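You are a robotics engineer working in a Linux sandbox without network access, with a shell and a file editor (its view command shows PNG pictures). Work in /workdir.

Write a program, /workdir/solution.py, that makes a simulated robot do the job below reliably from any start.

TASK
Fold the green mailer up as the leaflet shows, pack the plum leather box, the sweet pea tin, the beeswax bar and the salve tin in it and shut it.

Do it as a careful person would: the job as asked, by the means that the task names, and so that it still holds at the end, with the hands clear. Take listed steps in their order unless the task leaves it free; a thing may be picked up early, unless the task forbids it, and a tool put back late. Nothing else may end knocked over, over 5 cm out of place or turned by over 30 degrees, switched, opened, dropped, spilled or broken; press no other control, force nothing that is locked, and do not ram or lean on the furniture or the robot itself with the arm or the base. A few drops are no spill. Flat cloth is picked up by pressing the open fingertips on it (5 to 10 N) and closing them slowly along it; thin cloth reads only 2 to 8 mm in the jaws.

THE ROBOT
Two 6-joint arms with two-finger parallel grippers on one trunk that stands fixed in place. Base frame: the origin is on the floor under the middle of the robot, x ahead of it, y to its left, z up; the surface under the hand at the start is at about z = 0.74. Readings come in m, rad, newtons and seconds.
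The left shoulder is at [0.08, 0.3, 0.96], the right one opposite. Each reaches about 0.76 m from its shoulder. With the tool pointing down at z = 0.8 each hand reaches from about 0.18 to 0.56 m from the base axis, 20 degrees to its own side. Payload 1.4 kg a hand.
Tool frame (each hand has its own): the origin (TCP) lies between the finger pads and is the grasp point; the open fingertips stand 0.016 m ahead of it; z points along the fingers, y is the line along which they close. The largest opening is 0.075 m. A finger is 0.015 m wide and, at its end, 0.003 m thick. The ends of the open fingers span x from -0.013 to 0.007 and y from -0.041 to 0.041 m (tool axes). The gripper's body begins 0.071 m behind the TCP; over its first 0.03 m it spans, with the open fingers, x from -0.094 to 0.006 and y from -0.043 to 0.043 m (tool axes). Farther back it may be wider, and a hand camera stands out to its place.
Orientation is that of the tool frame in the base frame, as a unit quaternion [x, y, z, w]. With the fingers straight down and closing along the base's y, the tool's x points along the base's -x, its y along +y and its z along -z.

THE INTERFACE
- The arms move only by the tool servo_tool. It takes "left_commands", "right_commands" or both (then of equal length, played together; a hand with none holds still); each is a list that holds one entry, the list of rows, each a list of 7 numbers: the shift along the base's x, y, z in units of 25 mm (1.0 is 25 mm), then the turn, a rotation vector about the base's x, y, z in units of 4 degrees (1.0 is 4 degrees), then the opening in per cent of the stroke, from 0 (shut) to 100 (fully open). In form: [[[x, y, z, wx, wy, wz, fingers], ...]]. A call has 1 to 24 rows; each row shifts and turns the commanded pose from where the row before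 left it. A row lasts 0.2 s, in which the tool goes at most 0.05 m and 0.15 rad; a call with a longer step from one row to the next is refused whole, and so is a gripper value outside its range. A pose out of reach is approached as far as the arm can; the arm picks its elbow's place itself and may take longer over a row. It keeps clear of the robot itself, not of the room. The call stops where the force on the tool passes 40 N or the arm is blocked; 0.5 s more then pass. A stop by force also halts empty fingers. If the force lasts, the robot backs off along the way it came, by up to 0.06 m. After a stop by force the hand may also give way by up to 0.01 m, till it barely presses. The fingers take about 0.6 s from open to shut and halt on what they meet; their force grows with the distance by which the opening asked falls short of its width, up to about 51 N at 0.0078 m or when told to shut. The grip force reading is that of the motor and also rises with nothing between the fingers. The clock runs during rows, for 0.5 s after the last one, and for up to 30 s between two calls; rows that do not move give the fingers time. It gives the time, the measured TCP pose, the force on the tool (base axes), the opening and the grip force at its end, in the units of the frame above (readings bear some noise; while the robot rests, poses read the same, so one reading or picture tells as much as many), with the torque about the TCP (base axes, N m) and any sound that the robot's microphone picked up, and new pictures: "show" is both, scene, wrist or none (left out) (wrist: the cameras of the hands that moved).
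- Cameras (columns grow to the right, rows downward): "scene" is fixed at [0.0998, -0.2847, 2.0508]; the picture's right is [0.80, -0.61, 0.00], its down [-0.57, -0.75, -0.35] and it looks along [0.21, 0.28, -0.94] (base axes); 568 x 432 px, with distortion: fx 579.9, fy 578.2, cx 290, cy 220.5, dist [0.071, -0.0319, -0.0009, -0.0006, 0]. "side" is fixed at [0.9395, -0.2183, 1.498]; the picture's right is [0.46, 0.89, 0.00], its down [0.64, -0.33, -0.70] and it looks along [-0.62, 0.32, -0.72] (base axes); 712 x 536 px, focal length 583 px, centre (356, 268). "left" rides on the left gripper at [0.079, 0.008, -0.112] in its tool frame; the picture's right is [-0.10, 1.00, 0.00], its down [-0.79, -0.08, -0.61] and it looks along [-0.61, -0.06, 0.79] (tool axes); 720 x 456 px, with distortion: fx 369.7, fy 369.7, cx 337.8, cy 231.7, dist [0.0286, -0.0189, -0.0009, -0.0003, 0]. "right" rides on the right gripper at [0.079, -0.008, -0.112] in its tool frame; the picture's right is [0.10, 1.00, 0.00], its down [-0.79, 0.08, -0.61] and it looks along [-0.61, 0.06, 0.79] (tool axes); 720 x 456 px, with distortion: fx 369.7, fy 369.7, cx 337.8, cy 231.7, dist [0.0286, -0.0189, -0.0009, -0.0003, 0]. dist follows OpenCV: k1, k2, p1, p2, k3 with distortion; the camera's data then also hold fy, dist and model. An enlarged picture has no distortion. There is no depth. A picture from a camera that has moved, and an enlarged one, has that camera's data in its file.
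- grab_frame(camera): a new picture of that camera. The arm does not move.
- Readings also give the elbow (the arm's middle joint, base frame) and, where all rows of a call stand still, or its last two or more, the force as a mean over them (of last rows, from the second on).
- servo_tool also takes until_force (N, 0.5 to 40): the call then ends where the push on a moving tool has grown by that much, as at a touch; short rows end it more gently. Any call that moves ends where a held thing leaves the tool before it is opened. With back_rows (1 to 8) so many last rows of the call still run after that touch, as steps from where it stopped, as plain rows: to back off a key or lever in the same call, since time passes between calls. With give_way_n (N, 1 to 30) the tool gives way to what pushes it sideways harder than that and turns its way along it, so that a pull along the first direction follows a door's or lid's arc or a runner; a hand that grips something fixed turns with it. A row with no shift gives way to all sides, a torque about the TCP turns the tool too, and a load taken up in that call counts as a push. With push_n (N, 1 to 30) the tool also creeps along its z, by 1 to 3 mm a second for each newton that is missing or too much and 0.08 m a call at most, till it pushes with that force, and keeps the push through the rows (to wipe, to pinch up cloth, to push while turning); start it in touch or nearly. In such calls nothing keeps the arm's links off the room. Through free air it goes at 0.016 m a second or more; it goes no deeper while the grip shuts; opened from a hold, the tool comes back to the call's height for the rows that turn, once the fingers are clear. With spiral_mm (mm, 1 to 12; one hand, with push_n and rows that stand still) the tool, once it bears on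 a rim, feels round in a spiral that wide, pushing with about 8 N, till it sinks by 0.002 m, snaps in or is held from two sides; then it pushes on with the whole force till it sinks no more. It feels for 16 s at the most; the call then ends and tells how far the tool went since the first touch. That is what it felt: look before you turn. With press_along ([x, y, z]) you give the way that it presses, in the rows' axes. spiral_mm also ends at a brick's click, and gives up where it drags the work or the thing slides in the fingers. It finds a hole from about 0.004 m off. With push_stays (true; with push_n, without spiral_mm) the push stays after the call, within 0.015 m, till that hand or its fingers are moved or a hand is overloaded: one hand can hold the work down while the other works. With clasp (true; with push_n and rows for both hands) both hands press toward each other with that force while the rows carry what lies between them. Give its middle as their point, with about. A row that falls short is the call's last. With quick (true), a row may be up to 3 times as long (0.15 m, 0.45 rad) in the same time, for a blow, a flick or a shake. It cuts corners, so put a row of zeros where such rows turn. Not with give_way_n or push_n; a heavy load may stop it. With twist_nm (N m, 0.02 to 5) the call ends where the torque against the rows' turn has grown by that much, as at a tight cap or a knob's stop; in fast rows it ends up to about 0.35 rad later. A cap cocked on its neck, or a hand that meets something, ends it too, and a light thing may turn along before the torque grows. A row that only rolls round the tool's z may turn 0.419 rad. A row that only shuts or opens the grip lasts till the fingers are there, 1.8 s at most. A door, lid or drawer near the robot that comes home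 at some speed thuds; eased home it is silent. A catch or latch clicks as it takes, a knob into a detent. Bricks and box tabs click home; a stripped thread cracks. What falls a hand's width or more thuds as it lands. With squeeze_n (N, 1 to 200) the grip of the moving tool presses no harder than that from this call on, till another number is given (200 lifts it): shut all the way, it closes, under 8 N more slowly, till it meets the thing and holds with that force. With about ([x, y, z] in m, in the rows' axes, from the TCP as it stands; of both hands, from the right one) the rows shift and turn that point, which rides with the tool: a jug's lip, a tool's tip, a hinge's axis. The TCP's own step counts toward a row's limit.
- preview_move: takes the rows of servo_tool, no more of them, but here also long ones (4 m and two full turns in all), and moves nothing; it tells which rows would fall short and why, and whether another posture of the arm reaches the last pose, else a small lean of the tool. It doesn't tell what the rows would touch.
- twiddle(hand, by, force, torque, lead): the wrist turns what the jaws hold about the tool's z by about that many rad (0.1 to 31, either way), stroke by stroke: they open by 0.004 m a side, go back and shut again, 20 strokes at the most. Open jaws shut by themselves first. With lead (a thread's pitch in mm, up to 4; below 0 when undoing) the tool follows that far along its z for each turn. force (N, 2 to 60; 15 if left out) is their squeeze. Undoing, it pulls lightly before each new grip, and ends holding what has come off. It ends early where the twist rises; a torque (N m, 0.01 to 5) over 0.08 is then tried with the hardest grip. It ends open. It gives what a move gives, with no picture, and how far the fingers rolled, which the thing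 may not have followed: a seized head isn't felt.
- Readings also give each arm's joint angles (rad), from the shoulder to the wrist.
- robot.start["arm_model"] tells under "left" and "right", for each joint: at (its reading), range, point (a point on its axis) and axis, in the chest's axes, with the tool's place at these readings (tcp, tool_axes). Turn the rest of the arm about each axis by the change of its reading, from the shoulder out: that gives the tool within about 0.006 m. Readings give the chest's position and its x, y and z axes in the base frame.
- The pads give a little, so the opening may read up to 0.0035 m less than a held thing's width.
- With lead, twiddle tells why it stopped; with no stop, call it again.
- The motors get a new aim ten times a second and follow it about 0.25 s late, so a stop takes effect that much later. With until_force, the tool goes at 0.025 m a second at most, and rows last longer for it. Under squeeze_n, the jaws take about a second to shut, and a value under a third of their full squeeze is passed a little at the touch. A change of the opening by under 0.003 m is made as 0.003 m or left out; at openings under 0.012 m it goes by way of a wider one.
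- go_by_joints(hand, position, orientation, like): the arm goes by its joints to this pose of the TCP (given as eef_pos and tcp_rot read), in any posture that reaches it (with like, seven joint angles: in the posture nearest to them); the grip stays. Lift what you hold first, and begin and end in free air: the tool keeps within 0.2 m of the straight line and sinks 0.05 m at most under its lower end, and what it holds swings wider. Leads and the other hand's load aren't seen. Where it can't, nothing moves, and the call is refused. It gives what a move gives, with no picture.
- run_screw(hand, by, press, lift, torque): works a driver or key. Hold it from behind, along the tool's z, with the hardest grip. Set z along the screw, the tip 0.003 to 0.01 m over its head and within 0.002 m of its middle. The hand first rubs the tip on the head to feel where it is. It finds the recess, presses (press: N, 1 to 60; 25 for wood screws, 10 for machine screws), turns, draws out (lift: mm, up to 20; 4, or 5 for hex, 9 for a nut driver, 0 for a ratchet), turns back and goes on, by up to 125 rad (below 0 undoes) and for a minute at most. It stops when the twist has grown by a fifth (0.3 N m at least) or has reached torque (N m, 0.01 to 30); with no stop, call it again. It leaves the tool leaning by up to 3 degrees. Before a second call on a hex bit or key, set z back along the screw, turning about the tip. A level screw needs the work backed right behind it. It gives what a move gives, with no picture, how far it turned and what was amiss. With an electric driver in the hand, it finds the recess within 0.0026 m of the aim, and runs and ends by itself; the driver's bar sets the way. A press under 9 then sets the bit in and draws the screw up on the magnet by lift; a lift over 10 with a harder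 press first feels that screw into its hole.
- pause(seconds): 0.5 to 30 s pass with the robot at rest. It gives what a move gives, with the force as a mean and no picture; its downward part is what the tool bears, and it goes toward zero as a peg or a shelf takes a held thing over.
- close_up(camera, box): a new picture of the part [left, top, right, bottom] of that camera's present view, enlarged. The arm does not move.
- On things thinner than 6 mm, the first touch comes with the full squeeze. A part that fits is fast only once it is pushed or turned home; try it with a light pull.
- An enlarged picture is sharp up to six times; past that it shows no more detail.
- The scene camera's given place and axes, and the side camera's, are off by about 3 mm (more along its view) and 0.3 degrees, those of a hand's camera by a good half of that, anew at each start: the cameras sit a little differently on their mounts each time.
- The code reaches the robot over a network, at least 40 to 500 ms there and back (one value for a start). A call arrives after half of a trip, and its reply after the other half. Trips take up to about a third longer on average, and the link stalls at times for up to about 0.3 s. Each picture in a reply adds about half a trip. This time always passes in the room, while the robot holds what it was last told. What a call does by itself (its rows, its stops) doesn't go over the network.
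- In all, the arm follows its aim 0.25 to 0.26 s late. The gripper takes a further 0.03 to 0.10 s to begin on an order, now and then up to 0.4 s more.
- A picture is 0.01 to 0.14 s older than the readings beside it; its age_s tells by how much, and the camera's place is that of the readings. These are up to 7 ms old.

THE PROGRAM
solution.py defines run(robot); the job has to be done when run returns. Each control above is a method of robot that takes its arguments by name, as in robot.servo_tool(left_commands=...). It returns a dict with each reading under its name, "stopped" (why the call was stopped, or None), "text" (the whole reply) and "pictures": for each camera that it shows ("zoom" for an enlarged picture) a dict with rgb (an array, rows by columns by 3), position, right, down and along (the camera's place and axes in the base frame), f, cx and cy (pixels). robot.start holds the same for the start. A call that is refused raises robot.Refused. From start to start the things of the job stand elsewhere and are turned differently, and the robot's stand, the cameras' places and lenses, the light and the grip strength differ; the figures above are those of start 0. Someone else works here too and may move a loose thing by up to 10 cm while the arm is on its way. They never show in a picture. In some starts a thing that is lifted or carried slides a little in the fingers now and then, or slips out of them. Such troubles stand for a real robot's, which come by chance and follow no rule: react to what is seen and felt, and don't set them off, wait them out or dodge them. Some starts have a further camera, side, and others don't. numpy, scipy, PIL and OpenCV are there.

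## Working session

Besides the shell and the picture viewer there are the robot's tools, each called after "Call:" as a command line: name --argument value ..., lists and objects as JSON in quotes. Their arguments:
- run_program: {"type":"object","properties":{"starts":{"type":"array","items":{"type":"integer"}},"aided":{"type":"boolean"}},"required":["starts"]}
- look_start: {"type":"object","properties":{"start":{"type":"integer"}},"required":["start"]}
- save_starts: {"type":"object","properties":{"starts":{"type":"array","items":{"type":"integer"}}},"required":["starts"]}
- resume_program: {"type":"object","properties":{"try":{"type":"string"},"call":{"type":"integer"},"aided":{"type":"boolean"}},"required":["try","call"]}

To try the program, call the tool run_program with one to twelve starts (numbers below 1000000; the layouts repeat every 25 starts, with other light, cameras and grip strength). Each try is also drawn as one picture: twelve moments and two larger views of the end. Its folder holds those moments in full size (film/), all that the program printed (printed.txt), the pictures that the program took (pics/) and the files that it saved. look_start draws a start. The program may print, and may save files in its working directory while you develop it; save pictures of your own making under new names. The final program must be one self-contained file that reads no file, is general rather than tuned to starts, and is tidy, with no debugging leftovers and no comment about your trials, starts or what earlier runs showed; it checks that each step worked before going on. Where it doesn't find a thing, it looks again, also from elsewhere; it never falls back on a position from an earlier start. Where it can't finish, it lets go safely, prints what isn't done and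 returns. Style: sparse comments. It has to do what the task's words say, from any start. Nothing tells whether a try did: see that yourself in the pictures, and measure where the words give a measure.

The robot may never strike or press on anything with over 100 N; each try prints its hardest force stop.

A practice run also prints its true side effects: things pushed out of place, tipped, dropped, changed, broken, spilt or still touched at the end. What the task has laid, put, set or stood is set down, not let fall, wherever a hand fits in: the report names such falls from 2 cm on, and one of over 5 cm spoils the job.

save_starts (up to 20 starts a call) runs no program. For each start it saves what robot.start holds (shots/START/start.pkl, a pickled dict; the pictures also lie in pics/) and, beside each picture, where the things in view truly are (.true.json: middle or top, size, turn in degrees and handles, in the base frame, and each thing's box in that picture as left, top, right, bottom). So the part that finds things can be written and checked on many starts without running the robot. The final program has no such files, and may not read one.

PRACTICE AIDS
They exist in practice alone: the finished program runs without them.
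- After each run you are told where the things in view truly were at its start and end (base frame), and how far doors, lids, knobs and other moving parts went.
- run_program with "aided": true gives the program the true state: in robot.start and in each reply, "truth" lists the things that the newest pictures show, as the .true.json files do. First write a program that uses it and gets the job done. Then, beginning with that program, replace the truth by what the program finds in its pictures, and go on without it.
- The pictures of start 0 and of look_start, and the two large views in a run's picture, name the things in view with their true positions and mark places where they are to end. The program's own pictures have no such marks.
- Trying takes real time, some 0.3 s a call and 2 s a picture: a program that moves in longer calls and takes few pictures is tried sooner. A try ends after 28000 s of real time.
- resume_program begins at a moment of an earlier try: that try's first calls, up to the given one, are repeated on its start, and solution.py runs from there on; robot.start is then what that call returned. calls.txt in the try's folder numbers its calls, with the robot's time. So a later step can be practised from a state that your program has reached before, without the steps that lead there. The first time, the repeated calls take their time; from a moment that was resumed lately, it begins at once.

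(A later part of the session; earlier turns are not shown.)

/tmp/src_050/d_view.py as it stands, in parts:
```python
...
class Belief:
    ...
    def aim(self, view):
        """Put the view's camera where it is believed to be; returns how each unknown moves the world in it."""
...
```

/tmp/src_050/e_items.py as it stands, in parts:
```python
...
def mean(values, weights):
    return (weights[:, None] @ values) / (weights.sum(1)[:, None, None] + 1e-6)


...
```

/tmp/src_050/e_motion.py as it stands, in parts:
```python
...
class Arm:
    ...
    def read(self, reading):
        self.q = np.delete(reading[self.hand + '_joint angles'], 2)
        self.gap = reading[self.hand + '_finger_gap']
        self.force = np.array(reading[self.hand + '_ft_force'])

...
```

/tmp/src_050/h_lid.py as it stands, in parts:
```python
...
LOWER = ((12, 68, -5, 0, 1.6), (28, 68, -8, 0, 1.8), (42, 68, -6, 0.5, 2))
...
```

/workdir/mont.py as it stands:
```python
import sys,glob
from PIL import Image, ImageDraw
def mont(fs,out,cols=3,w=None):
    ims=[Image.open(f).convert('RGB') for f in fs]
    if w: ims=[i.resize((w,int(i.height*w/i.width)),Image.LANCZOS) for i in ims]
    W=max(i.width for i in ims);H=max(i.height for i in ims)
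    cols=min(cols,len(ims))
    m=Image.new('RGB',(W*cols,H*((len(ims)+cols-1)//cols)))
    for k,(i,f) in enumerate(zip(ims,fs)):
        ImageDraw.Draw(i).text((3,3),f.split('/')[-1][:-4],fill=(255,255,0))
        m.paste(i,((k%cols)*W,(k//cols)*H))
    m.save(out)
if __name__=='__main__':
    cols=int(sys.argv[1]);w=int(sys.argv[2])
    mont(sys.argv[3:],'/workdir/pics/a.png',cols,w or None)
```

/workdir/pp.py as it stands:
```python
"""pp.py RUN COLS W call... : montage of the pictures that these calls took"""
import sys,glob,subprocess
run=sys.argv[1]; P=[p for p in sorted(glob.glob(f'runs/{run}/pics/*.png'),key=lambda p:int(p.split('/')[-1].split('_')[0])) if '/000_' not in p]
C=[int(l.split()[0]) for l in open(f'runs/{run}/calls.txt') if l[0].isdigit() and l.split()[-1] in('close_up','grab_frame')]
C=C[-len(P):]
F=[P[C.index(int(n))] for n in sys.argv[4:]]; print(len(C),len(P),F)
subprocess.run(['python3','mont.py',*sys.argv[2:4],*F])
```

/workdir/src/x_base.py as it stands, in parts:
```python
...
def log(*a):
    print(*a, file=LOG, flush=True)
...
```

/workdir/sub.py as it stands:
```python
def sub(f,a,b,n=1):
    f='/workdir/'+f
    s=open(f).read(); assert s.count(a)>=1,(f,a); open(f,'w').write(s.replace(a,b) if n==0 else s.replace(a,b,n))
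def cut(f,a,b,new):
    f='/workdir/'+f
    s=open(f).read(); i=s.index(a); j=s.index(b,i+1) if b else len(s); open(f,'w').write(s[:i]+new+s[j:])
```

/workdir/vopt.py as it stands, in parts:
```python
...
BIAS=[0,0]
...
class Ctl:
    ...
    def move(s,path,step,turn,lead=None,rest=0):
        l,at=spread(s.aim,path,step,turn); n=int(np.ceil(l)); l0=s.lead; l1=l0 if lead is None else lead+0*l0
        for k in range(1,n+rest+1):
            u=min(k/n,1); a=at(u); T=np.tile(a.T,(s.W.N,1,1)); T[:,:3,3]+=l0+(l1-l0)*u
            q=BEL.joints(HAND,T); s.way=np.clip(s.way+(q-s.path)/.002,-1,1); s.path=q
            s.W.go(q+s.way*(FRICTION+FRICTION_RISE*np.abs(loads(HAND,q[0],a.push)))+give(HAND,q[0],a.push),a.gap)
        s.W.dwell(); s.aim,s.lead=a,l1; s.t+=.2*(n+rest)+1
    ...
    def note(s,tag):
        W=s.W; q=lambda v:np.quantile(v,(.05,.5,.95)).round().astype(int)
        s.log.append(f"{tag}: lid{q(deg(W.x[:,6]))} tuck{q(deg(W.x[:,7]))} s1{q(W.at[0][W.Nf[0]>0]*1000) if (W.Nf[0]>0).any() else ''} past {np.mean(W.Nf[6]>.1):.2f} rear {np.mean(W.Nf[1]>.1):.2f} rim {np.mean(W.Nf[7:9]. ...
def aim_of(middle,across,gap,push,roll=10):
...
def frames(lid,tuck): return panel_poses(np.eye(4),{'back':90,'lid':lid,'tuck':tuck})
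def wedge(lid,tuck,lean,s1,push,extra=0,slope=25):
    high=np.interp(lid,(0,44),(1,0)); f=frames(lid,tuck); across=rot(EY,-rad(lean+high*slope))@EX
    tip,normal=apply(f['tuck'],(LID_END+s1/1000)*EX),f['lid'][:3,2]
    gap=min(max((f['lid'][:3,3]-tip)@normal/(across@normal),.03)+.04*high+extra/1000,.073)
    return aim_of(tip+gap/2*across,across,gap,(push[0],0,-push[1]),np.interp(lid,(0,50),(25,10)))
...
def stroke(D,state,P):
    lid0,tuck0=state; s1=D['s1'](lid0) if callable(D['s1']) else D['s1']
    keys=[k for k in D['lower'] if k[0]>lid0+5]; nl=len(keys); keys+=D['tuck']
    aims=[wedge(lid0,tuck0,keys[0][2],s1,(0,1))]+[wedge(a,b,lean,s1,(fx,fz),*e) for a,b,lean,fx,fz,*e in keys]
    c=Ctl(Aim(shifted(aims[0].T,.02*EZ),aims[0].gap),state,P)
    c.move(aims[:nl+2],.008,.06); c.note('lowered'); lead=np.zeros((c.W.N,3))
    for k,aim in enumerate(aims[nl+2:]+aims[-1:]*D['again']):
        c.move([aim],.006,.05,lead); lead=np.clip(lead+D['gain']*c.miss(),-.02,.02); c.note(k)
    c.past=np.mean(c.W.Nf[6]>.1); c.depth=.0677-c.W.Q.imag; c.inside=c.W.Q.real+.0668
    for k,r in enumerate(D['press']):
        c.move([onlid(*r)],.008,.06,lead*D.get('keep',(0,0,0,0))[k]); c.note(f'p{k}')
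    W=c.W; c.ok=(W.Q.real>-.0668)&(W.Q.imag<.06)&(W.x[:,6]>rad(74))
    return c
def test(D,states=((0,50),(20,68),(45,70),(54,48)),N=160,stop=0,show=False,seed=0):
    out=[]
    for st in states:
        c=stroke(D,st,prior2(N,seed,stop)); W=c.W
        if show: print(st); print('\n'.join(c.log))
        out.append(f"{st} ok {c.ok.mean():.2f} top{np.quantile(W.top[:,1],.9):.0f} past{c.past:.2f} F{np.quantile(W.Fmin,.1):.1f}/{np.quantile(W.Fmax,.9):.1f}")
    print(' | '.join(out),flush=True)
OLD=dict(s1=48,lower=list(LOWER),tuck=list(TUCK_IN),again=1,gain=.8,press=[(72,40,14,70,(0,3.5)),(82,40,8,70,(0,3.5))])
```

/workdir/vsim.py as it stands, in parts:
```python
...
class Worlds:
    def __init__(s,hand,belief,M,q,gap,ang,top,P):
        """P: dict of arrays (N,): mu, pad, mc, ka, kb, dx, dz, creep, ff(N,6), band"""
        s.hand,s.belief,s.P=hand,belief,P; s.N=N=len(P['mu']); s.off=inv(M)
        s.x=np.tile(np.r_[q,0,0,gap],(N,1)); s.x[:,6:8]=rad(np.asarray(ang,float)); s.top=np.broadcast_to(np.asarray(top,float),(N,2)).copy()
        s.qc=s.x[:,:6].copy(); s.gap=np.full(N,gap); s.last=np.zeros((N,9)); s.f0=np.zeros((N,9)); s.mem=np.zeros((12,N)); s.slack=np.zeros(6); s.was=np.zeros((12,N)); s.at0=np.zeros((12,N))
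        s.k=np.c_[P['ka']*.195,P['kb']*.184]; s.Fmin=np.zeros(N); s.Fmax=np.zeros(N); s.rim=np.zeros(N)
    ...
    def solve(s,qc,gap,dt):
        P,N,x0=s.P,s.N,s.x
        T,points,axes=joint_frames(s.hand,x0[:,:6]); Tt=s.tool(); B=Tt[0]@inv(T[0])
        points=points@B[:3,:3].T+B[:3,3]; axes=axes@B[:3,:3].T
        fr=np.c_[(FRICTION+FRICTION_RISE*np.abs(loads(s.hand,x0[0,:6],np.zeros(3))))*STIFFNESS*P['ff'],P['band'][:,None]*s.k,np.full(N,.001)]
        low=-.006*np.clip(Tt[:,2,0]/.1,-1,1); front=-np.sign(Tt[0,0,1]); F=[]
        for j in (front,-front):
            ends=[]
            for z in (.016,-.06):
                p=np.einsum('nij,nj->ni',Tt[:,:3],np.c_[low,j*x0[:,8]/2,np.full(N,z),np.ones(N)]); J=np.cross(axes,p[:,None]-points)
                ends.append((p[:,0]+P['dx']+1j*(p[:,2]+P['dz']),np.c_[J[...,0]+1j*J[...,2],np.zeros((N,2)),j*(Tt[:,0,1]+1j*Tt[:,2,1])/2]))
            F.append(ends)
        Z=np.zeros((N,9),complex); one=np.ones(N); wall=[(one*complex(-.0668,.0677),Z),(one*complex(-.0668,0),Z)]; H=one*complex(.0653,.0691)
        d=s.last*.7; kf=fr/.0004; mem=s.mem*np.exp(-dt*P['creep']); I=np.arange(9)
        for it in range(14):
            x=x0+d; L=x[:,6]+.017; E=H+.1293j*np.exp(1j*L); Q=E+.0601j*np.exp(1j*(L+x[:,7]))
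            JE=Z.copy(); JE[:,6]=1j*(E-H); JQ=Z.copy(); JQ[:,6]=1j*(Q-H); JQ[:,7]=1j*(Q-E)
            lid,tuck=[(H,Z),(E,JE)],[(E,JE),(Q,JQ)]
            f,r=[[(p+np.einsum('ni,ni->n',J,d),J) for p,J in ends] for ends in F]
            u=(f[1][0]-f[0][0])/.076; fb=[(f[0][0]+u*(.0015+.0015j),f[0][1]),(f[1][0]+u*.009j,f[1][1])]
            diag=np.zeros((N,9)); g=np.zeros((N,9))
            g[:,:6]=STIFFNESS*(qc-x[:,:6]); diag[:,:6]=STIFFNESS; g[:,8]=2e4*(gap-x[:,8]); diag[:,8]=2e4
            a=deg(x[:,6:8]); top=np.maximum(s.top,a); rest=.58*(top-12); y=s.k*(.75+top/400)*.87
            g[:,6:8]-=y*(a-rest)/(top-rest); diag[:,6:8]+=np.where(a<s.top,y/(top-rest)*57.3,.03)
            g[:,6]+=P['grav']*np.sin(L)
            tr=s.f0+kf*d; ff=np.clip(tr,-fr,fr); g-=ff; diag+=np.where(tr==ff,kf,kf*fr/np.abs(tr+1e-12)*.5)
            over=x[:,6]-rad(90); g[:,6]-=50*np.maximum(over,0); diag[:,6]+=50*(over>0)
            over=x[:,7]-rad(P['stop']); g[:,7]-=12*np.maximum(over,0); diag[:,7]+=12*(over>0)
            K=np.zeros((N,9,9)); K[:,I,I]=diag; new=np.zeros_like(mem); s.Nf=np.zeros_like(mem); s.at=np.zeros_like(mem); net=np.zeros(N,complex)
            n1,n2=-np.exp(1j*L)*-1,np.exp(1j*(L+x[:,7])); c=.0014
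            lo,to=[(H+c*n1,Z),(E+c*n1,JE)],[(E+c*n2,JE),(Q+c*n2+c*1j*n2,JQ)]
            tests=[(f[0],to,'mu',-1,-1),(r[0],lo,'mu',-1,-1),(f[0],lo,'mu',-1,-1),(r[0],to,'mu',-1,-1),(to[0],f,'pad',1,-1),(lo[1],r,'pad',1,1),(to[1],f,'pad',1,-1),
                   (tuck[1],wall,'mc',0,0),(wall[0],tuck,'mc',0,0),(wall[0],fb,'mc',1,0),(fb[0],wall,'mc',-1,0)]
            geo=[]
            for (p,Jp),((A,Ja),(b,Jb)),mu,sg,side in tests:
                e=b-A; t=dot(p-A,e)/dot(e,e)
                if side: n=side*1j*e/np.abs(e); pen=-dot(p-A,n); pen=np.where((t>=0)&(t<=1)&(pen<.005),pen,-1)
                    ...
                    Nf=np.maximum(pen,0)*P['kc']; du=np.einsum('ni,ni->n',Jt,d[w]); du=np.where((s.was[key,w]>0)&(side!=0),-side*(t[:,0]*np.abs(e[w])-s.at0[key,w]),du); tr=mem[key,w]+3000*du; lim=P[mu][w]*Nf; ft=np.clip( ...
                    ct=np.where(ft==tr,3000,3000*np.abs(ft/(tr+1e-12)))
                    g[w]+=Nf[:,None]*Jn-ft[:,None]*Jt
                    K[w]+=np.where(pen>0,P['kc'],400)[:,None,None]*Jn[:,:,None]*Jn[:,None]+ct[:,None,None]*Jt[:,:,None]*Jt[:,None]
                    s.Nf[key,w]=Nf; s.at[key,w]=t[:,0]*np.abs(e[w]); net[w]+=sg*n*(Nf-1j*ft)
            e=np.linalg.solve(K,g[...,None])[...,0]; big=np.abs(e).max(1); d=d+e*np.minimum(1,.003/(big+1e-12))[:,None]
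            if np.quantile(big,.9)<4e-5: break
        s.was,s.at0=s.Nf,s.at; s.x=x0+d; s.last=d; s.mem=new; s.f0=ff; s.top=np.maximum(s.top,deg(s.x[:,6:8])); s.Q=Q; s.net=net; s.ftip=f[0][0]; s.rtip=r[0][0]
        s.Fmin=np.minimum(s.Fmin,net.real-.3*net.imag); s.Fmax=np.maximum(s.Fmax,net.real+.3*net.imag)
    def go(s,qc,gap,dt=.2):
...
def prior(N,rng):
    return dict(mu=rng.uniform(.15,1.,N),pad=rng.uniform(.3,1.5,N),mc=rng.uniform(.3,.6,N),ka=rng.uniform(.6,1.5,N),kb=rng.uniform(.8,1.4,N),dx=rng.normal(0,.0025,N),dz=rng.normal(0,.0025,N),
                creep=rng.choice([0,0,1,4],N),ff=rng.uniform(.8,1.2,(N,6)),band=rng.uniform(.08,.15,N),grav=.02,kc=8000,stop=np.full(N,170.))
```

```bash
cd /workdir && awk '/^STEP 27/{on=1} /^STEP 30/{on=0} on' runs/050_start215/log.txt | sed -E 's/ ?[LR](be|fe|inner|outer|top):[-0-9?()]+//g' | grep -v force | cut -c1-170 | head -90; grep -n "lock" src/[e-k]*.py
```

```text
STEP 27 fold the left wing 1 place [ 0.408 -0.007  0.17 ] right side
CHECKPOINT 27 389 t=860.2 16:04:55 cpu 125
   wing left 0 (36, 0)
390 871s l [74, 176, 187] e[-50, 34, 62] F[-6, -3, 0] g66  
391 875s l [120, 144, 119] e[0, 1, -5] F[1, 0, 1] g66  
   LOOK [84, 75] 392 875s dM [-3.5, -2.7] -0.2  Lwing:1 Rwing:1 back:90 front:90 lid:1 tuck:50?
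393 878s l [105, 145, 122] e[2, 2, -2] F[6, 2, -2] g66  
394 882s l [74, 68, 126] e[1, -1, 0] F[-6, 2, 2] g66  
   MID 395 882s dM [-5.5, -3.7] 0.8  Lwing:142(1) Rwing:1 back:90 front:90 lid:-3(1) tuck:50
396 887s l [71, 67, 126] e[-1, -2, 0] F[-2, 1, 2] g17  
   MID 397 887s dM [-4.5, -2.7] -0.2  Lwing:162(1) Rwing:1? back:90? front:90? lid:-4(1) tuck:50
398 890s l [72, 131, 123] e[0, 3, -3] F[-6, -2, 1] g66  
   LOOK [495, 408] 402 890s dM [-3.8, -4.3] -0.5  Lwing:91 Rwing:1 back:90? front:90 lid:-4?(-0) tuck:50?
STEP 28 fold the right wing 1 place [ 0.407 -0.008  0.476] right side
CHECKPOINT 28 402 t=890.4 16:08:15 cpu 129
403 898s r [-4, -105, 40] e[-4, 0, -2] F[1, 1, 2] g9  
404 900s r [-4, -106, 40] e[-4, 0, -2] F[1, 0, 0] g33  
405 902s r [-5, -106, 91] e[-5, 0, -1] F[0, 0, -3] g33  
   astride left 2 (34, -24)
406 911s l [-44, 94, 129] e[-20, -10, 37] F[-1, 0, 0] g36 r [-84, -272, 152] e[14, 20, -23] F[0, 0, -2] g40  
407 913s l [-21, 103, 93] e[3, -2, 1] F[-3, 0, 1] g36 r [-104, -293, 173] e[-4, -1, -1] F[-1, 2, -4] g40  
   LOOK [84, 64] 408 913s dM [-3.2, -4.9] -0.3  Lwing:91 Rwing:1 back:89 front:90 lid:-1 tuck:50
409 916s l [-26, 108, 38] e[-2, 3, -3] F[0, 0, 2] g36  
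410 919s l [-24, 106, 39] e[0, 2, -3] F[0, 0, 4] g9  
411 921s l [-21, 106, 42] e[3, 0, 0] F[1, -1, 13] g9  
   wing right 0 (36, 0)
412 927s r [101, -203, 172] e[-20, -60, 50] F[-8, 3, 0] g66  
413 930s r [119, -142, 118] e[-3, 1, -5] F[7, -2, -1] g66  
   LOOK [78, 70] 414 930s dM [-2.9, -2.9] -0.2  Lwing:89(92) Rwing:1 back:89 front:90 lid:-1 tuck:50?
415 932s r [102, -142, 119] e[-1, 0, -4] F[7, -3, -2] g66  
416 937s r [77, -67, 127] e[3, 1, 1] F[-5, -3, 1] g66  
   MID 417 937s dM [-5.9, -3.9] -2.2  Lwing:89(92) Rwing:150(1) back:89? front:90 lid:-3(-0) tuck:50
418 941s r [74, -66, 126] e[1, 3, 1] F[-4, 0, 2] g16  
   MID 419 941s dM [-3.9, -3.9] -1.2  Lwing:89?(92) Rwing:165(1) back:89? front:90 lid:-5(-0) tuck:50?
420 946s r [71, -131, 122] e[-2, -2, -3] F[-5, 2, 1] g66  
   LOOK [613, 543] 424 946s dM [-4.0, -3.6] -0.4  Lwing:89 Rwing:94 back:89?(87) front:90 lid:-5?(-1) tuck:50?
STEP 29 shut the lid 1 place [ 0.405 -0.006 -0.62 ] left side
CHECKPOINT 29 424 t=945.6 16:12:55 cpu 139
425 955s l [-26, 105, 37] e[-1, 0, -5] F[1, -2, -2] g9  
426 956s l [-25, 106, 39] e[0, 1, -3] F[1, -1, -2] g33  
427 958s l [-25, 106, 91] e[0, 0, -1] F[0, 0, -3] g33  
   backstop left 0 (60, 50, 4)
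   backstop right 0 (60, 50, 4)
428 965s l [89, 129, 96] e[-7, 69, 67] F[-8, -1, 2] g5 r [-70, -230, 144] e[23, 61, -31] F[5, 0, 1] g40  
429 968s l [94, 61, 24] e[-2, 1, -5] F[0, 1, 1] g5 r [-94, -296, 173] e[-2, -1, -1] F[5, 1, 1] g40  
   LOOK [68, 54] 430 968s dM [-4.1, -3.6] -0.1  Lwing:89 Rwing:94 back:89 front:90 lid:-1 tuck:50?
431 970s l [81, 53, 8] e[-1, 3, -4] F[6, 0, -2] g5  
432 972s l [83, 49, 11] e[1, -1, -1] F[-2, 0, -3] g5  
433 975s l [75, 49, 10] e[1, -1, 5] F[-6, 2, 19] g4  
   shut right 15 0 (-20, 30, 10, -1) [73, 73, 73, 67, 69, 71, 62, 57, 53, 58, 70, 70, 70]
   shut right 25 0 (-20, 20, 10, -1) [73, 73, 73, 65, 68, 71, 62, 57, 53, 58, 70, 70, 70]
   shut right 35 0 (-20, 10, 10, -1) [73, 73, 73, 64, 68, 71, 62, 57, 53, 58, 70, 70, 70]
434 981s r [63, 26, 281] e[0, 0, -2] F[-5, -5, -4] g73  
   LOOK [67, 56] 435 981s dM [-4.8, -3.0] -0.2  Lwing:89 Rwing:94? back:89 front:90(89) lid:-1 tuck:50
436 984s r [72, 24, 248] e[-1, -2, -10] F[5, 4, 3] g73  
437 990s r [-15, 26, 127] e[14, 0, -3] F[5, 2, 1] g70  
   MID 438 990s dM [-37.8, -3.5] 1.8  Lwing:89 Rwing:94 back:91(90) front:90(89) lid:7(-1) tuck:71(49)
439 993s r [-8, 24, 124] e[19, -1, 0] F[4, 4, 1] g63  
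      lead [-14.8   1.2  -0.3]
   MID 440 993s dM [-37.8, -3.5] 0.8  Lwing:89 Rwing:94 back:91(90) front:90(89) lid:10(-1) tuck:79(49)
441 996s r [-14, 24, 121] e[24, -3, 4] F[5, 4, 2] g57  
      lead [-20.    2.3  -3.6]
   MID 442 996s dM [-36.8, -3.5] 0.8  Lwing:89 Rwing:94 back:91(90) front:90(89) lid:16(-1) tuck:78(49)
443 998s r [-20, 25, 117] e[21, -3, 9] F[5, 5, 3] g54  
      lead [-20.    3.1  -7.8]
   MID 444 998s dM [-37.8, -3.5] -0.2  Lwing:89 Rwing:94 back:91(90) front:90(89) lid:22(-1) tuck:76(49)
445 1001s r [-25, 24, 99] e[19, -4, 18] F[-2, -1, 9] g57  
      lead [-19.3   4.1 -15.9]
   MID 446 1001s dM [-37.8, -3.5] -0.2  Lwing:89 Rwing:94 back:91(90) front:90(89) lid:31(-1) tuck:86(49)
447 1004s r [-22, 24, 96] e[21, -5, 22] F[-2, -2, 10] g58  
      lead [-20.1   4.9 -20. ]
   MID 448 1004s dM [-36.8, -3.5] -0.2  Lwing:89 Rwing:94 back:91(90) front:90(89) lid:32(-1) tuck:91(49)
449 1006s r [-22, 24, 94] e[23, -7, 25] F[-4, -3, 11] g58  
      lead [-20.1   6.2 -20. ]
   MID 450 1006s dM [-36.8, -3.5] -0.2  Lwing:89 Rwing:94 back:91(90) front:90(89) lid:32(-1) tuck:93(49)
451 1009s r [-25, 25, 105] e[27, -1, 25] F[-4, -4, 10] g70  
   MID 452 1009s dM [-37.8, -2.5] -0.2  Lwing:89 Rwing:94 back:91(90) front:90(89) lid:23(-1) tuck:83(49)
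453 1014s r [-52, 22, 168] e[3, -3, -1] F[0, -1, -2] g69  
   LOOK [311, 87] 457 1014s dM [-28.5, -3.7] -1.0  Lwing:89 Rwing:94(97) back:91(99) front:90(61) lid:16(20) tuck:59(28)
   LOOK [336, 83] 461 1014s dM [-27.9, -3.8] -0.5  Lwing:89 Rwing:94(96) back:91(98) front:90(71) lid:16(21) tuck:59(28)
src/f_sight.py:71:        if self.belief.locked and x.min() > -0.062 and x.max() < 0.07 and np.abs(y).max() < 0.097:
src/g_work.py:503:                self.belief.lock(SIDES[hand])
src/k_job.py:215:            self.grip_side(next(hand for hand in HANDS if SIDES[hand][0] in self.belief.locked))
src/k_job.py:303:        angles, locked = self.belief.angles, len(self.belief.locked)
src/k_job.py:306:        if not locked and self.grip not in ('front', 'ears'):
src/k_job.py:319:        if locked == 6:
src/k_job.py:322:            return 'hold the box', lambda: self.grip_side(next(hand for hand in HANDS if SIDES[hand][0] in self.belief.locked))
src/k_job.py:390:        self.review(None, *set(FOLDS) - self.belief.locked)
```

```bash
cd /workdir && export OMP_NUM_THREADS=1 && cp vsim.py vsim9.py && python3 - <<'EOF'
from sub import *
f='vsim.py'
t=open(f).read()
t=t.replace("np.tile(np.r_[q,0,0,gap],(N,1))","np.tile(np.r_[q,0,0,gap,0],(N,1))")
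t=t.replace("s.last=np.zeros((N,9)); s.f0=np.zeros((N,9))","s.last=np.zeros((N,10)); s.f0=np.zeros((N,10)); s.net=np.zeros(N,complex); s.bmin=np.zeros(N); s.tip=np.zeros(N)")
t=t.replace("np.full(N,.001)]","np.full(N,.001),P['mut']*np.maximum(P['W']-s.net.imag,.05)]")
t=t.replace("j*(Tt[:,0,1]+1j*Tt[:,2,1])/2]))","j*(Tt[:,0,1]+1j*Tt[:,2,1])/2,-np.ones(N)]))")
t=t.replace("ends.append((p[:,0]+P['dx']","ends.append((p[:,0]-x0[:,9]+P['dx']")
t=t.replace("Z=np.zeros((N,9),complex)","Z=np.zeros((N,10),complex)").replace("I=np.arange(9)","I=np.arange(10)")
t=t.replace("diag=np.zeros((N,9)); g=np.zeros((N,9))","diag=np.zeros((N,10)); g=np.zeros((N,10))").replace("K=np.zeros((N,9,9))","K=np.zeros((N,10,10))")
t=t.replace("            K=np.zeros","            over=x[:,9]-P['free']; g[:,9]-=3000*np.maximum(over,0); diag[:,9]+=3000*(over>0)+30\n            K=np.zeros")
t=t.replace("s.Fmin=np.minimum(","s.bmin=np.minimum(s.bmin,s.x[:,9]); s.Fmin=np.minimum(")
t=t.replace("grav=.02,","W=rng.uniform(1.,2.2,N),mut=rng.uniform(.25,.6,N),free=rng.uniform(0,.003,N),grav=.02,")
open(f,'w').write(t)
t=open('vopt.py').read()
t=t.replace("g{s.aim.gap*1000:.0f}\")","g{s.aim.gap*1000:.0f} box{q(W.x[:,9]*1000)}\")")
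t=t.replace("past{c.past:.2f} F","past{c.past:.2f} box{np.quantile(W.bmin,.05)*1000:.0f} F")
t=t.replace("def wedge(lid,tuck,lean,s1,push,extra=0,slope=25):","SLACK=[.04]\ndef wedge(lid,tuck,lean,s1,push,extra=0,slope=25):").replace("+.04*high+","+SLACK[0]*high+")
t=t.replace("c.move(aims[:nl+2],.008,.06); c.note('lowered')","[(c.move([a],.008,.06),c.note('low')) for a in aims[:nl+2]] if D.get('each') else (c.move(aims[:nl+2],.008,.06),c.note('lowered'))")
open('vopt.py','w').write(t)
EOF
cat > t10.py <<'EOF'
exec(open('/workdir/vopt.py').read())
BIAS[:]=.002,0
PR=[(76,46,20,52,(1,3.5)),(84,46,8,62,(0,4)),(90,46,2,70,(0,7))]
A=dict(s1=lambda l:np.interp(l,(0,45),(40,46)),lower=list(LOWER),
  tuck=[(45,80,-2,2,2.4),(46,96,6,3.8,2.7),(47,110,12,4.6,2.8),(58,113,21,4.2,3),(71,113,32,4,3)],again=0,gain=.8,press=PR)
if __name__=='__main__':
  test(dict(A,each=1),((0,50),),show=True,N=300)
  BIAS[:]=.007,-2
  test(dict(OLD,each=1),((0,50),),show=True,N=300)
EOF
python3 t10.py
```

```text
(0, 50)
low: lid[-3 -1  2] tuck[47 52 58] s1[28 36 44] past 0.00 rear 0.00 rim 0.00 fw 0.00 Fx[0 0 0] Fz[-1 -1  0] miss[-1  1  3][-2  3  8] g73 box[0 0 0]
low: lid[ 6 10 15] tuck[60 67 74] s1[28 36 44] past 0.00 rear 0.00 rim 0.00 fw 0.00 Fx[-1  0  0] Fz[-3 -2 -1] miss[-5 -2  1][-5 -1  3] g67 box[0 0 0]
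low: lid[24 27 31] tuck[60 68 77] s1[29 37 46] past 0.00 rear 0.00 rim 0.00 fw 0.00 Fx[-1  0  0] Fz[-2 -2 -1] miss[-2  1  4][-4  0  5] g57 box[0 0 0]
low: lid[38 42 45] tuck[60 68 75] s1[29 37 43] past 0.00 rear 0.25 rim 0.00 fw 0.00 Fx[0 0 1] Fz[-3 -2 -1] miss[-3  1  4][-4  0  5] g57 box[0 0 0]
low: lid[40 46 52] tuck[67 77 85] s1[29 37 42] past 0.00 rear 0.18 rim 0.00 fw 0.00 Fx[1 2 3] Fz[-3 -3 -2] miss[-3  2  6][-4  1  6] g59 box[0 1 3]
0: lid[40 47 54] tuck[ 82  94 102] s1[28 37 42] past 0.00 rear 0.11 rim 0.00 fw 0.00 Fx[3 4 5] Fz[-4 -3 -3] miss[-5  1  8][-5  0  5] g54 box[1 2 3]
1: lid[40 47 54] tuck[ 96 109 119] s1[29 38 46] past 0.00 rear 0.32 rim 0.00 fw 0.00 Fx[3 5 7] Fz[-4 -4 -3] miss[-6  0  9][-3  0  3] g48 box[1 2 4]
2: lid[49 59 67] tuck[ 95 110 124] s1[29 38 50] past 0.00 rear 0.85 rim 0.05 fw 0.00 Fx[2 5 8] Fz[-5 -3 -2] miss[-7  2  8][-5  1  8] g49 box[1 2 4]
3: lid[64 72 78] tuck[ 89 109 122] s1[30 38 48] past 0.00 rear 0.92 rim 0.12 fw 0.12 Fx[1 4 9] Fz[-6 -3 -2] miss[-3  2  8][-4  2  7] g50 box[1 2 4]
p0: lid[69 75 82] tuck[ 67 101 110] s1[22 28 35] past 0.00 rear 0.99 rim 0.72 fw 0.18 Fx[0 1 2] Fz[-4 -3 -2] miss[-4  0  9][-5  0  6] g52 box[1 2 4]
p1: lid[79 85 88] tuck[56 94 98] s1[18 19 19] past 0.00 rear 1.00 rim 0.96 fw 0.02 Fx[-1  0  0] Fz[-4 -3 -2] miss[-5 -1  4][-3  2  7] g62 box[0 2 3]
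p2: lid[87 90 90] tuck[50 89 89] s1[15 15 16] past 0.00 rear 1.00 rim 0.98 fw 0.01 Fx[-1  0  1] Fz[-8 -6 -4] miss[-5 -1  3][-5  2  7] g70 box[0 2 3]
(0, 50) ok 0.90 top120 past0.00 box-1 F-0.6/6.8
(0, 50)
low: lid[-6 -3 -1] tuck[47 53 60] s1[36 44 52] past 0.00 rear 0.00 rim 0.00 fw 0.00 Fx[0 0 0] Fz[-1 -1  0] miss[-1  1  3][-2  3  8] g73 box[0 0 0]
low: lid[ 4  8 13] tuck[64 70 77] s1[36 44 52] past 0.00 rear 0.00 rim 0.00 fw 0.00 Fx[-1  0  0] Fz[-3 -2 -1] miss[-4 -1  2][-4  0  3] g73 box[0 0 0]
low: lid[21 26 29] tuck[64 72 80] s1[36 45 53] past 0.00 rear 0.00 rim 0.00 fw 0.00 Fx[0 0 0] Fz[-2 -2 -1] miss[-1  2  5][-4  0  5] g65 box[0 0 0]
low: lid[35 40 44] tuck[64 72 80] s1[36 45 51] past 0.00 rear 0.22 rim 0.00 fw 0.00 Fx[0 1 1] Fz[-3 -2 -1] miss[-1  2  6][-4  0  5] g68 box[0 0 0]
low: lid[41 47 53] tuck[73 82 90] s1[36 44 50] past 0.00 rear 0.17 rim 0.00 fw 0.00 Fx[1 2 3] Fz[-3 -2 -2] miss[-2  3  8][-3  2  6] g71 box[0 1 3]
0: lid[42 50 58] tuck[ 88  98 107] s1[35 45 51] past 0.00 rear 0.13 rim 0.00 fw 0.00 Fx[2 3 5] Fz[-3 -3 -2] miss[-4  3 10][-3  2  8] g62 box[1 2 3]
1: lid[42 51 58] tuck[102 113 121] s1[37 46 57] past 0.01 rear 0.17 rim 0.00 fw 0.00 Fx[3 4 6] Fz[-3 -3 -2] miss[-4  0  6][-2  1  4] g57 box[1 2 4]
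2: lid[41 51 58] tuck[112 119 128] s1[39 49 59] past 0.04 rear 0.51 rim 0.01 fw 0.00 Fx[2 4 6] Fz[-3 -3 -2] miss[-7  1  4][-4  1  4] g53 box[1 2 4]
3: lid[42 62 71] tuck[112 120 128] s1[40 49 59] past 0.25 rear 0.80 rim 0.01 fw 0.00 Fx[0 3 6] Fz[-4 -2 -1] miss[-15   0   3][-12  -1   5] g58 box[1 2 4]
4: lid[45 62 70] tuck[112 120 127] s1[40 49 59] past 0.25 rear 0.75 rim 0.01 fw 0.00 Fx[-1  3  6] Fz[-4 -2 -1] miss[-13  -1   2][-8 -1  3] g58 box[1 2 4]
p0: lid[41 64 70] tuck[ 76 103 114] s1[39 44 51] past 0.23 rear 0.98 rim 0.56 fw 0.00 Fx[-3 -2 -1] Fz[-4 -3 -1] miss[-24  -9  -1][-13  -2   4] g70 box[-12  -3   2]
p1: lid[40 77 84] tuck[ 68  99 117] s1[25 29 45] past 0.22 rear 0.99 rim 0.58 fw 0.01 Fx[-2 -1  0] Fz[-8 -3 -2] miss[-30  -7  -1][-25  -2   4] g70 box[-12  -3   2]
(0, 50) ok 0.49 top129 past0.25 box-12 F-1.6/5.2
```

```bash
cd /workdir && python3 pp.py 050_start215 3 620 435 438 440 442 444 452
```

```text
236 236 ['runs/050_start215/pics/488_right.png', 'runs/050_start215/pics/491_zoom.png', 'runs/050_start215/pics/493_zoom.png', 'runs/050_start215/pics/495_zoom.png', 'runs/050_start215/pics/497_zoom.png', 'runs/050_start215/pics/505_zoom.png']
```

View /workdir/pics/a.png

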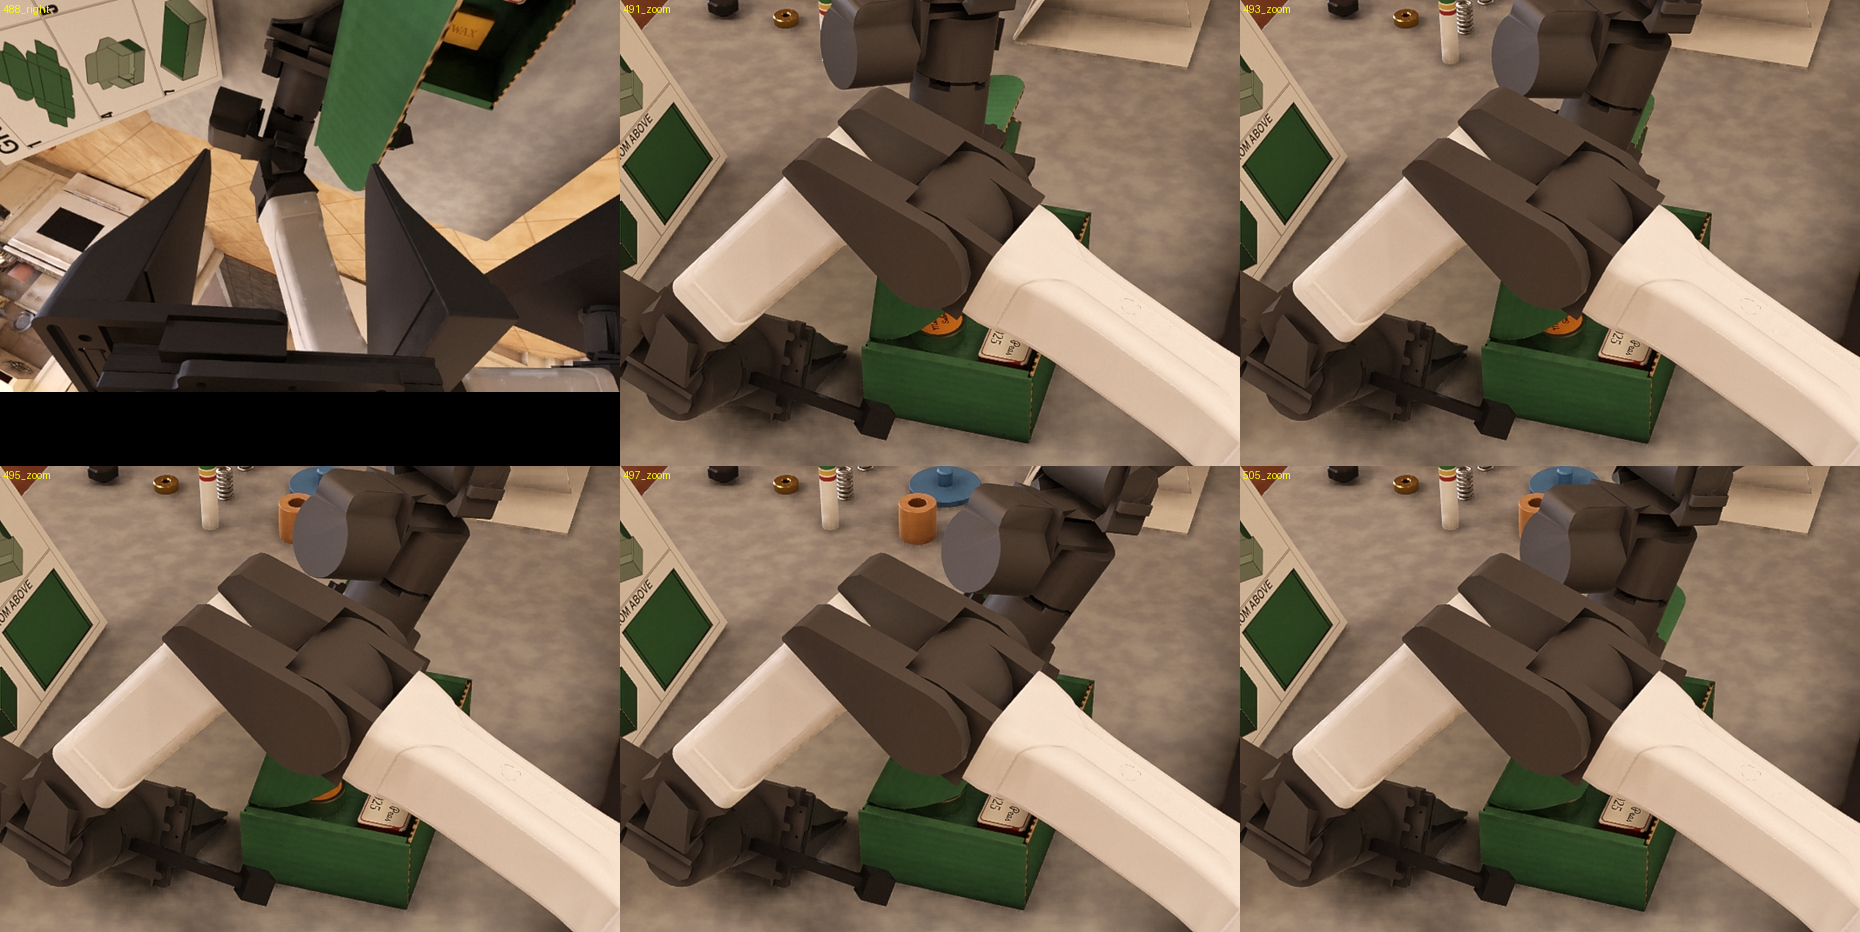

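```bash
cd /workdir && export OMP_NUM_THREADS=1 && cat > t11.py <<'EOF'
exec(open('/workdir/vopt.py').read())
_p2=prior2
def prior2(N,seed,stop=0):
    P=_p2(N,seed,stop); rng=np.random.default_rng(seed+999)
    P.update(ka=rng.uniform(.8,1.65,N),kb=rng.uniform(.8,1.4,N),free=rng.uniform(0,.002,N),mu=np.where(rng.random(N)<.6,rng.uniform(.27,.5,N),rng.uniform(.5,1,N)))
    return P
BIAS[:]=.0015,0
PR=[(76,46,20,52,(1,3.5)),(84,46,8,62,(0,4)),(90,46,2,70,(0,7))]
names='s1 s1b lowt l2 t2 n2 l3 t3 n3 l4 t4 n4 fx fz extra gain'.split()
x0=np.array([40,46,68,47,110,12,58,113,21,71,113,32,4.3,2.9,0,.8]); sg=np.array([2.5,2.5,5,2.5,3,3,3,3,3,2.5,3,2,.5,.5,2.5,.15])
def design(x):
    p=dict(zip(names,x)); n4=min(p['n4'],32)
    return dict(s1=lambda l:np.interp(l,(0,45),(p['s1'],p['s1b'])),lower=[(12,p['lowt'],-5,0,1.6),(28,p['lowt'],-8,0,1.8),(42,p['lowt'],-6,.5,2)],
      tuck=[(45,80,-2,2,2.4),((45+p['l2'])/2,(82+p['t2'])/2,p['n2']/2,p['fx']*.88,p['fz']*.93),(p['l2'],p['t2'],p['n2'],p['fx']*1.07,p['fz'],p['extra']/2),(p['l3'],p['t3'],p['n3'],p['fx'],p['fz'],p['extra']),(p['l4'],p['t4'],n4,p['fx']*.93,p['fz'],p['extra'])],again=0,gain=p['gain'],press=PR)
def score(x,seed,N=150):
    r=[]
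    for st in ((0,50),(46,69)):
        c=stroke(design(x),st,prior2(N,seed,.1)); r.append((c.ok.mean(),c.past))
    return (2*r[0][0]+r[1][0])/3-.5*(r[0][1]+r[1][1])/2,r
if __name__=='__main__':
    rng=np.random.default_rng(1); x=x0.copy()
    for g in range(12):
        D=rng.normal(size=(6,len(x))); D=np.r_[D,-D]
        S=np.array([score(x+sg*d,g,130)[0] for d in D]); o=np.argsort(-S)[:5]; w=np.log(5.5)-np.log(np.arange(1,6)); w/=w.sum()
        x=x+sg*(w@D[o]); sg*=.95
        print(g,S.round(2).tolist(),dict(zip(names,x.round(1).tolist())),score(x,100,250),flush=True)
EOF
nohup python3 t11.py > t11.txt 2>&1 &
cd /workdir; cat src/b_model.py | sed -n 1,90p; for s in 200 201 205 210 211 213 215 217 220 223 208; do echo "== $s"; awk '/^STEP/{if($0~/shut the lid|press the lid|take the hands/){on=1; print substr($0,1,32)} else on=0} on&&/LOOK/' runs/050_start$s/log.txt | sed -E 's/ ?[LR](be|fe|inner|outer|top|wing):[-0-9?()]+//g' | cut -c1-130 | tr '\n' '|' | sed 's/|STEP/\nSTEP/g' | sed -E 's/ +/ /g' | cut -c1-420 | head -7; echo; done > /tmp/looks.txt; wc /tmp/looks.txt
```

```text
# The blank, in its own frame: origin under the middle of the floor, x toward the lid, y to the left.
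CARD = 0.0028


class Panel:
    def __init__(self, parent, point, axis, outline, holes=()):
        self.parent, self.axis, self.point = parent, np.array(axis, float), mm(*point, 500 * CARD)
        self.rings = [np.array(ring, float) / 1000 for ring in (outline, *holes)]
        self.length = np.ptp(self.rings[0] @ self.axis[:2])
        hull = cv2.convexHull(np.array(outline, np.float32))[:, 0] / 1000
        sides = np.roll(hull, -1, 0) - hull
        self.walls = np.c_[sides[:, 1], -sides[:, 0]] / np.linalg.norm(sides, axis=1)[:, None]
        self.limits = (self.walls * hull).sum(1)
        spots, normals = [], []
        for k, ring in enumerate(self.rings):
            ahead = np.roll(ring, -1, 0)
            sense = np.sign((ring[:, 0] * ahead[:, 1] - ring[:, 1] * ahead[:, 0]).sum()) * (-1 if k else 1)
            for a, b in zip(ring, ahead):
                n = int(round(np.linalg.norm(b - a) / 0.005))
                for t in (np.arange(n) + 0.5) / max(n, 1):
                    spots.append([*(a + t * (b - a)), 0])
                    normals.append(sense * unit([b[1] - a[1], a[0] - b[0], 0]))
        self.spots, self.normals = np.array(spots), np.array(normals)
        self.corners = np.r_[np.c_[hull, 0 * hull[:, 0]], self.spots[::5]] + CARD / 2 * EZ

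    def beyond(self, flat):
        return (self.walls @ flat.T - self.limits[:, None]).max(0)


def make_panels():
    def both(half):
        return half + [(x, -y) for x, y in half[::-1]]

    def wide(half):
        return half + [(-x, y) for x, y in half[::-1]]

    slots = [[(a * 21.5, b * 98.8), (a * 49, b * 98.8), (a * 49, b * 104), (a * 21.5, b * 104)]
             for a in (1, -1) for b in (1, -1)]
    panels = {
        'floor': Panel(None, (0, 0), EZ, both([(-66.5, 108.2), (66.5, 108.2)]), slots),
        'front': Panel('floor', (-66.5, 0), EY, both(
            [(-123.3, 2), (-124.8, 5.6), (-128.4, 9.5), (-134, 11.3), (-134, 105), (-66.5, 105)])),
        'back': Panel('floor', (66.5, 0), -EY, both([(66.5, 105), (134.2, 105)])),
        'lid': Panel('back', (134.2, 0), -EY, both([(134.2, 97.5), (263.5, 97.5)])),
        'tuck': Panel('lid', (263.5, 0), -EY, both(
            [(263.5, 91.8), (302, 91.8), (311, 90.3), (317.7, 86.5), (323.3, 78.8), (325, 70)]))}
    ear = [(70, 104.8), (70, 162.5), (73.5, 166.6), (116, 166.6), (129, 142.5), (131.3, 104.8)]
    for hand, s in SIDE.items():
        for name, parent, at, outline in (
                ('front ear', 'front', 104.8, [(-x, y) for x, y in ear]),
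                ('back ear', 'back', 104.8, ear),
                ('outer', 'floor', 108.2, wide([(68, 108.2), (68, 176.3)])),
                ('top', hand + ' outer', 176.3, wide([(64, 176.3), (64, 183.1)])),
                ('inner', hand + ' top', 183.1, wide([(62.8, 183.1), (60.5, 248.3)])),
                ('wing', 'lid', 96, [(137, 96), (139, 106.5), (143, 115), (151, 126), (162.3, 136.3),
                                     (191.8, 155.2), (235.8, 155.2), (257.6, 96)])):
            panels[f'{hand} {name}'] = Panel(parent, (0, s * at), s * EX, [(x, s * y) for x, y in outline])
    for name, panel in panels.items():
        outside = (panel.spots + 0.0007 * panel.normals)[:, :2]
        panel.cut = np.all([other.beyond(outside) > 0 for other in panels.values() if other is not panel], 0)
        panel.chain = [] if panel.parent is None else panels[panel.parent].chain + [name]
    return panels


PANELS = make_panels()
FOLDS = [name for name in PANELS if name != 'floor']


def panel_poses(M, angles):
    """Pose of each panel, from the floor's pose and the fold angles in degrees."""
    poses = {'floor': M}
    for name in FOLDS:
        panel = PANELS[name]
        poses[name] = poses[panel.parent] @ hinge(panel.point, panel.axis, rad(angles.get(name, 0)))
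    return poses


def first_hit(eye, targets, poses, skip=None):
    """How far along each ray (1 at its target) the first panel lies."""
    nearest = np.full(len(targets), np.inf)
    for name, T in poses.items():
        if name != skip:
            start = (eye - T[:3, 3]) @ T[:3, :3]
            rays = (targets - eye) @ T[:3, :3]
            t = (np.clip(start[2], 0, CARD) - start[2]) / (rays[:, 2] + 1e-12)
            hit = (t > 0) & (PANELS[name].beyond(start[:2] + t[:, None] * rays[:, :2]) < 0)
            nearest[hit] = np.minimum(nearest[hit], t[hit])
    return nearest
   78  2341 14322 /tmp/looks.txt
```

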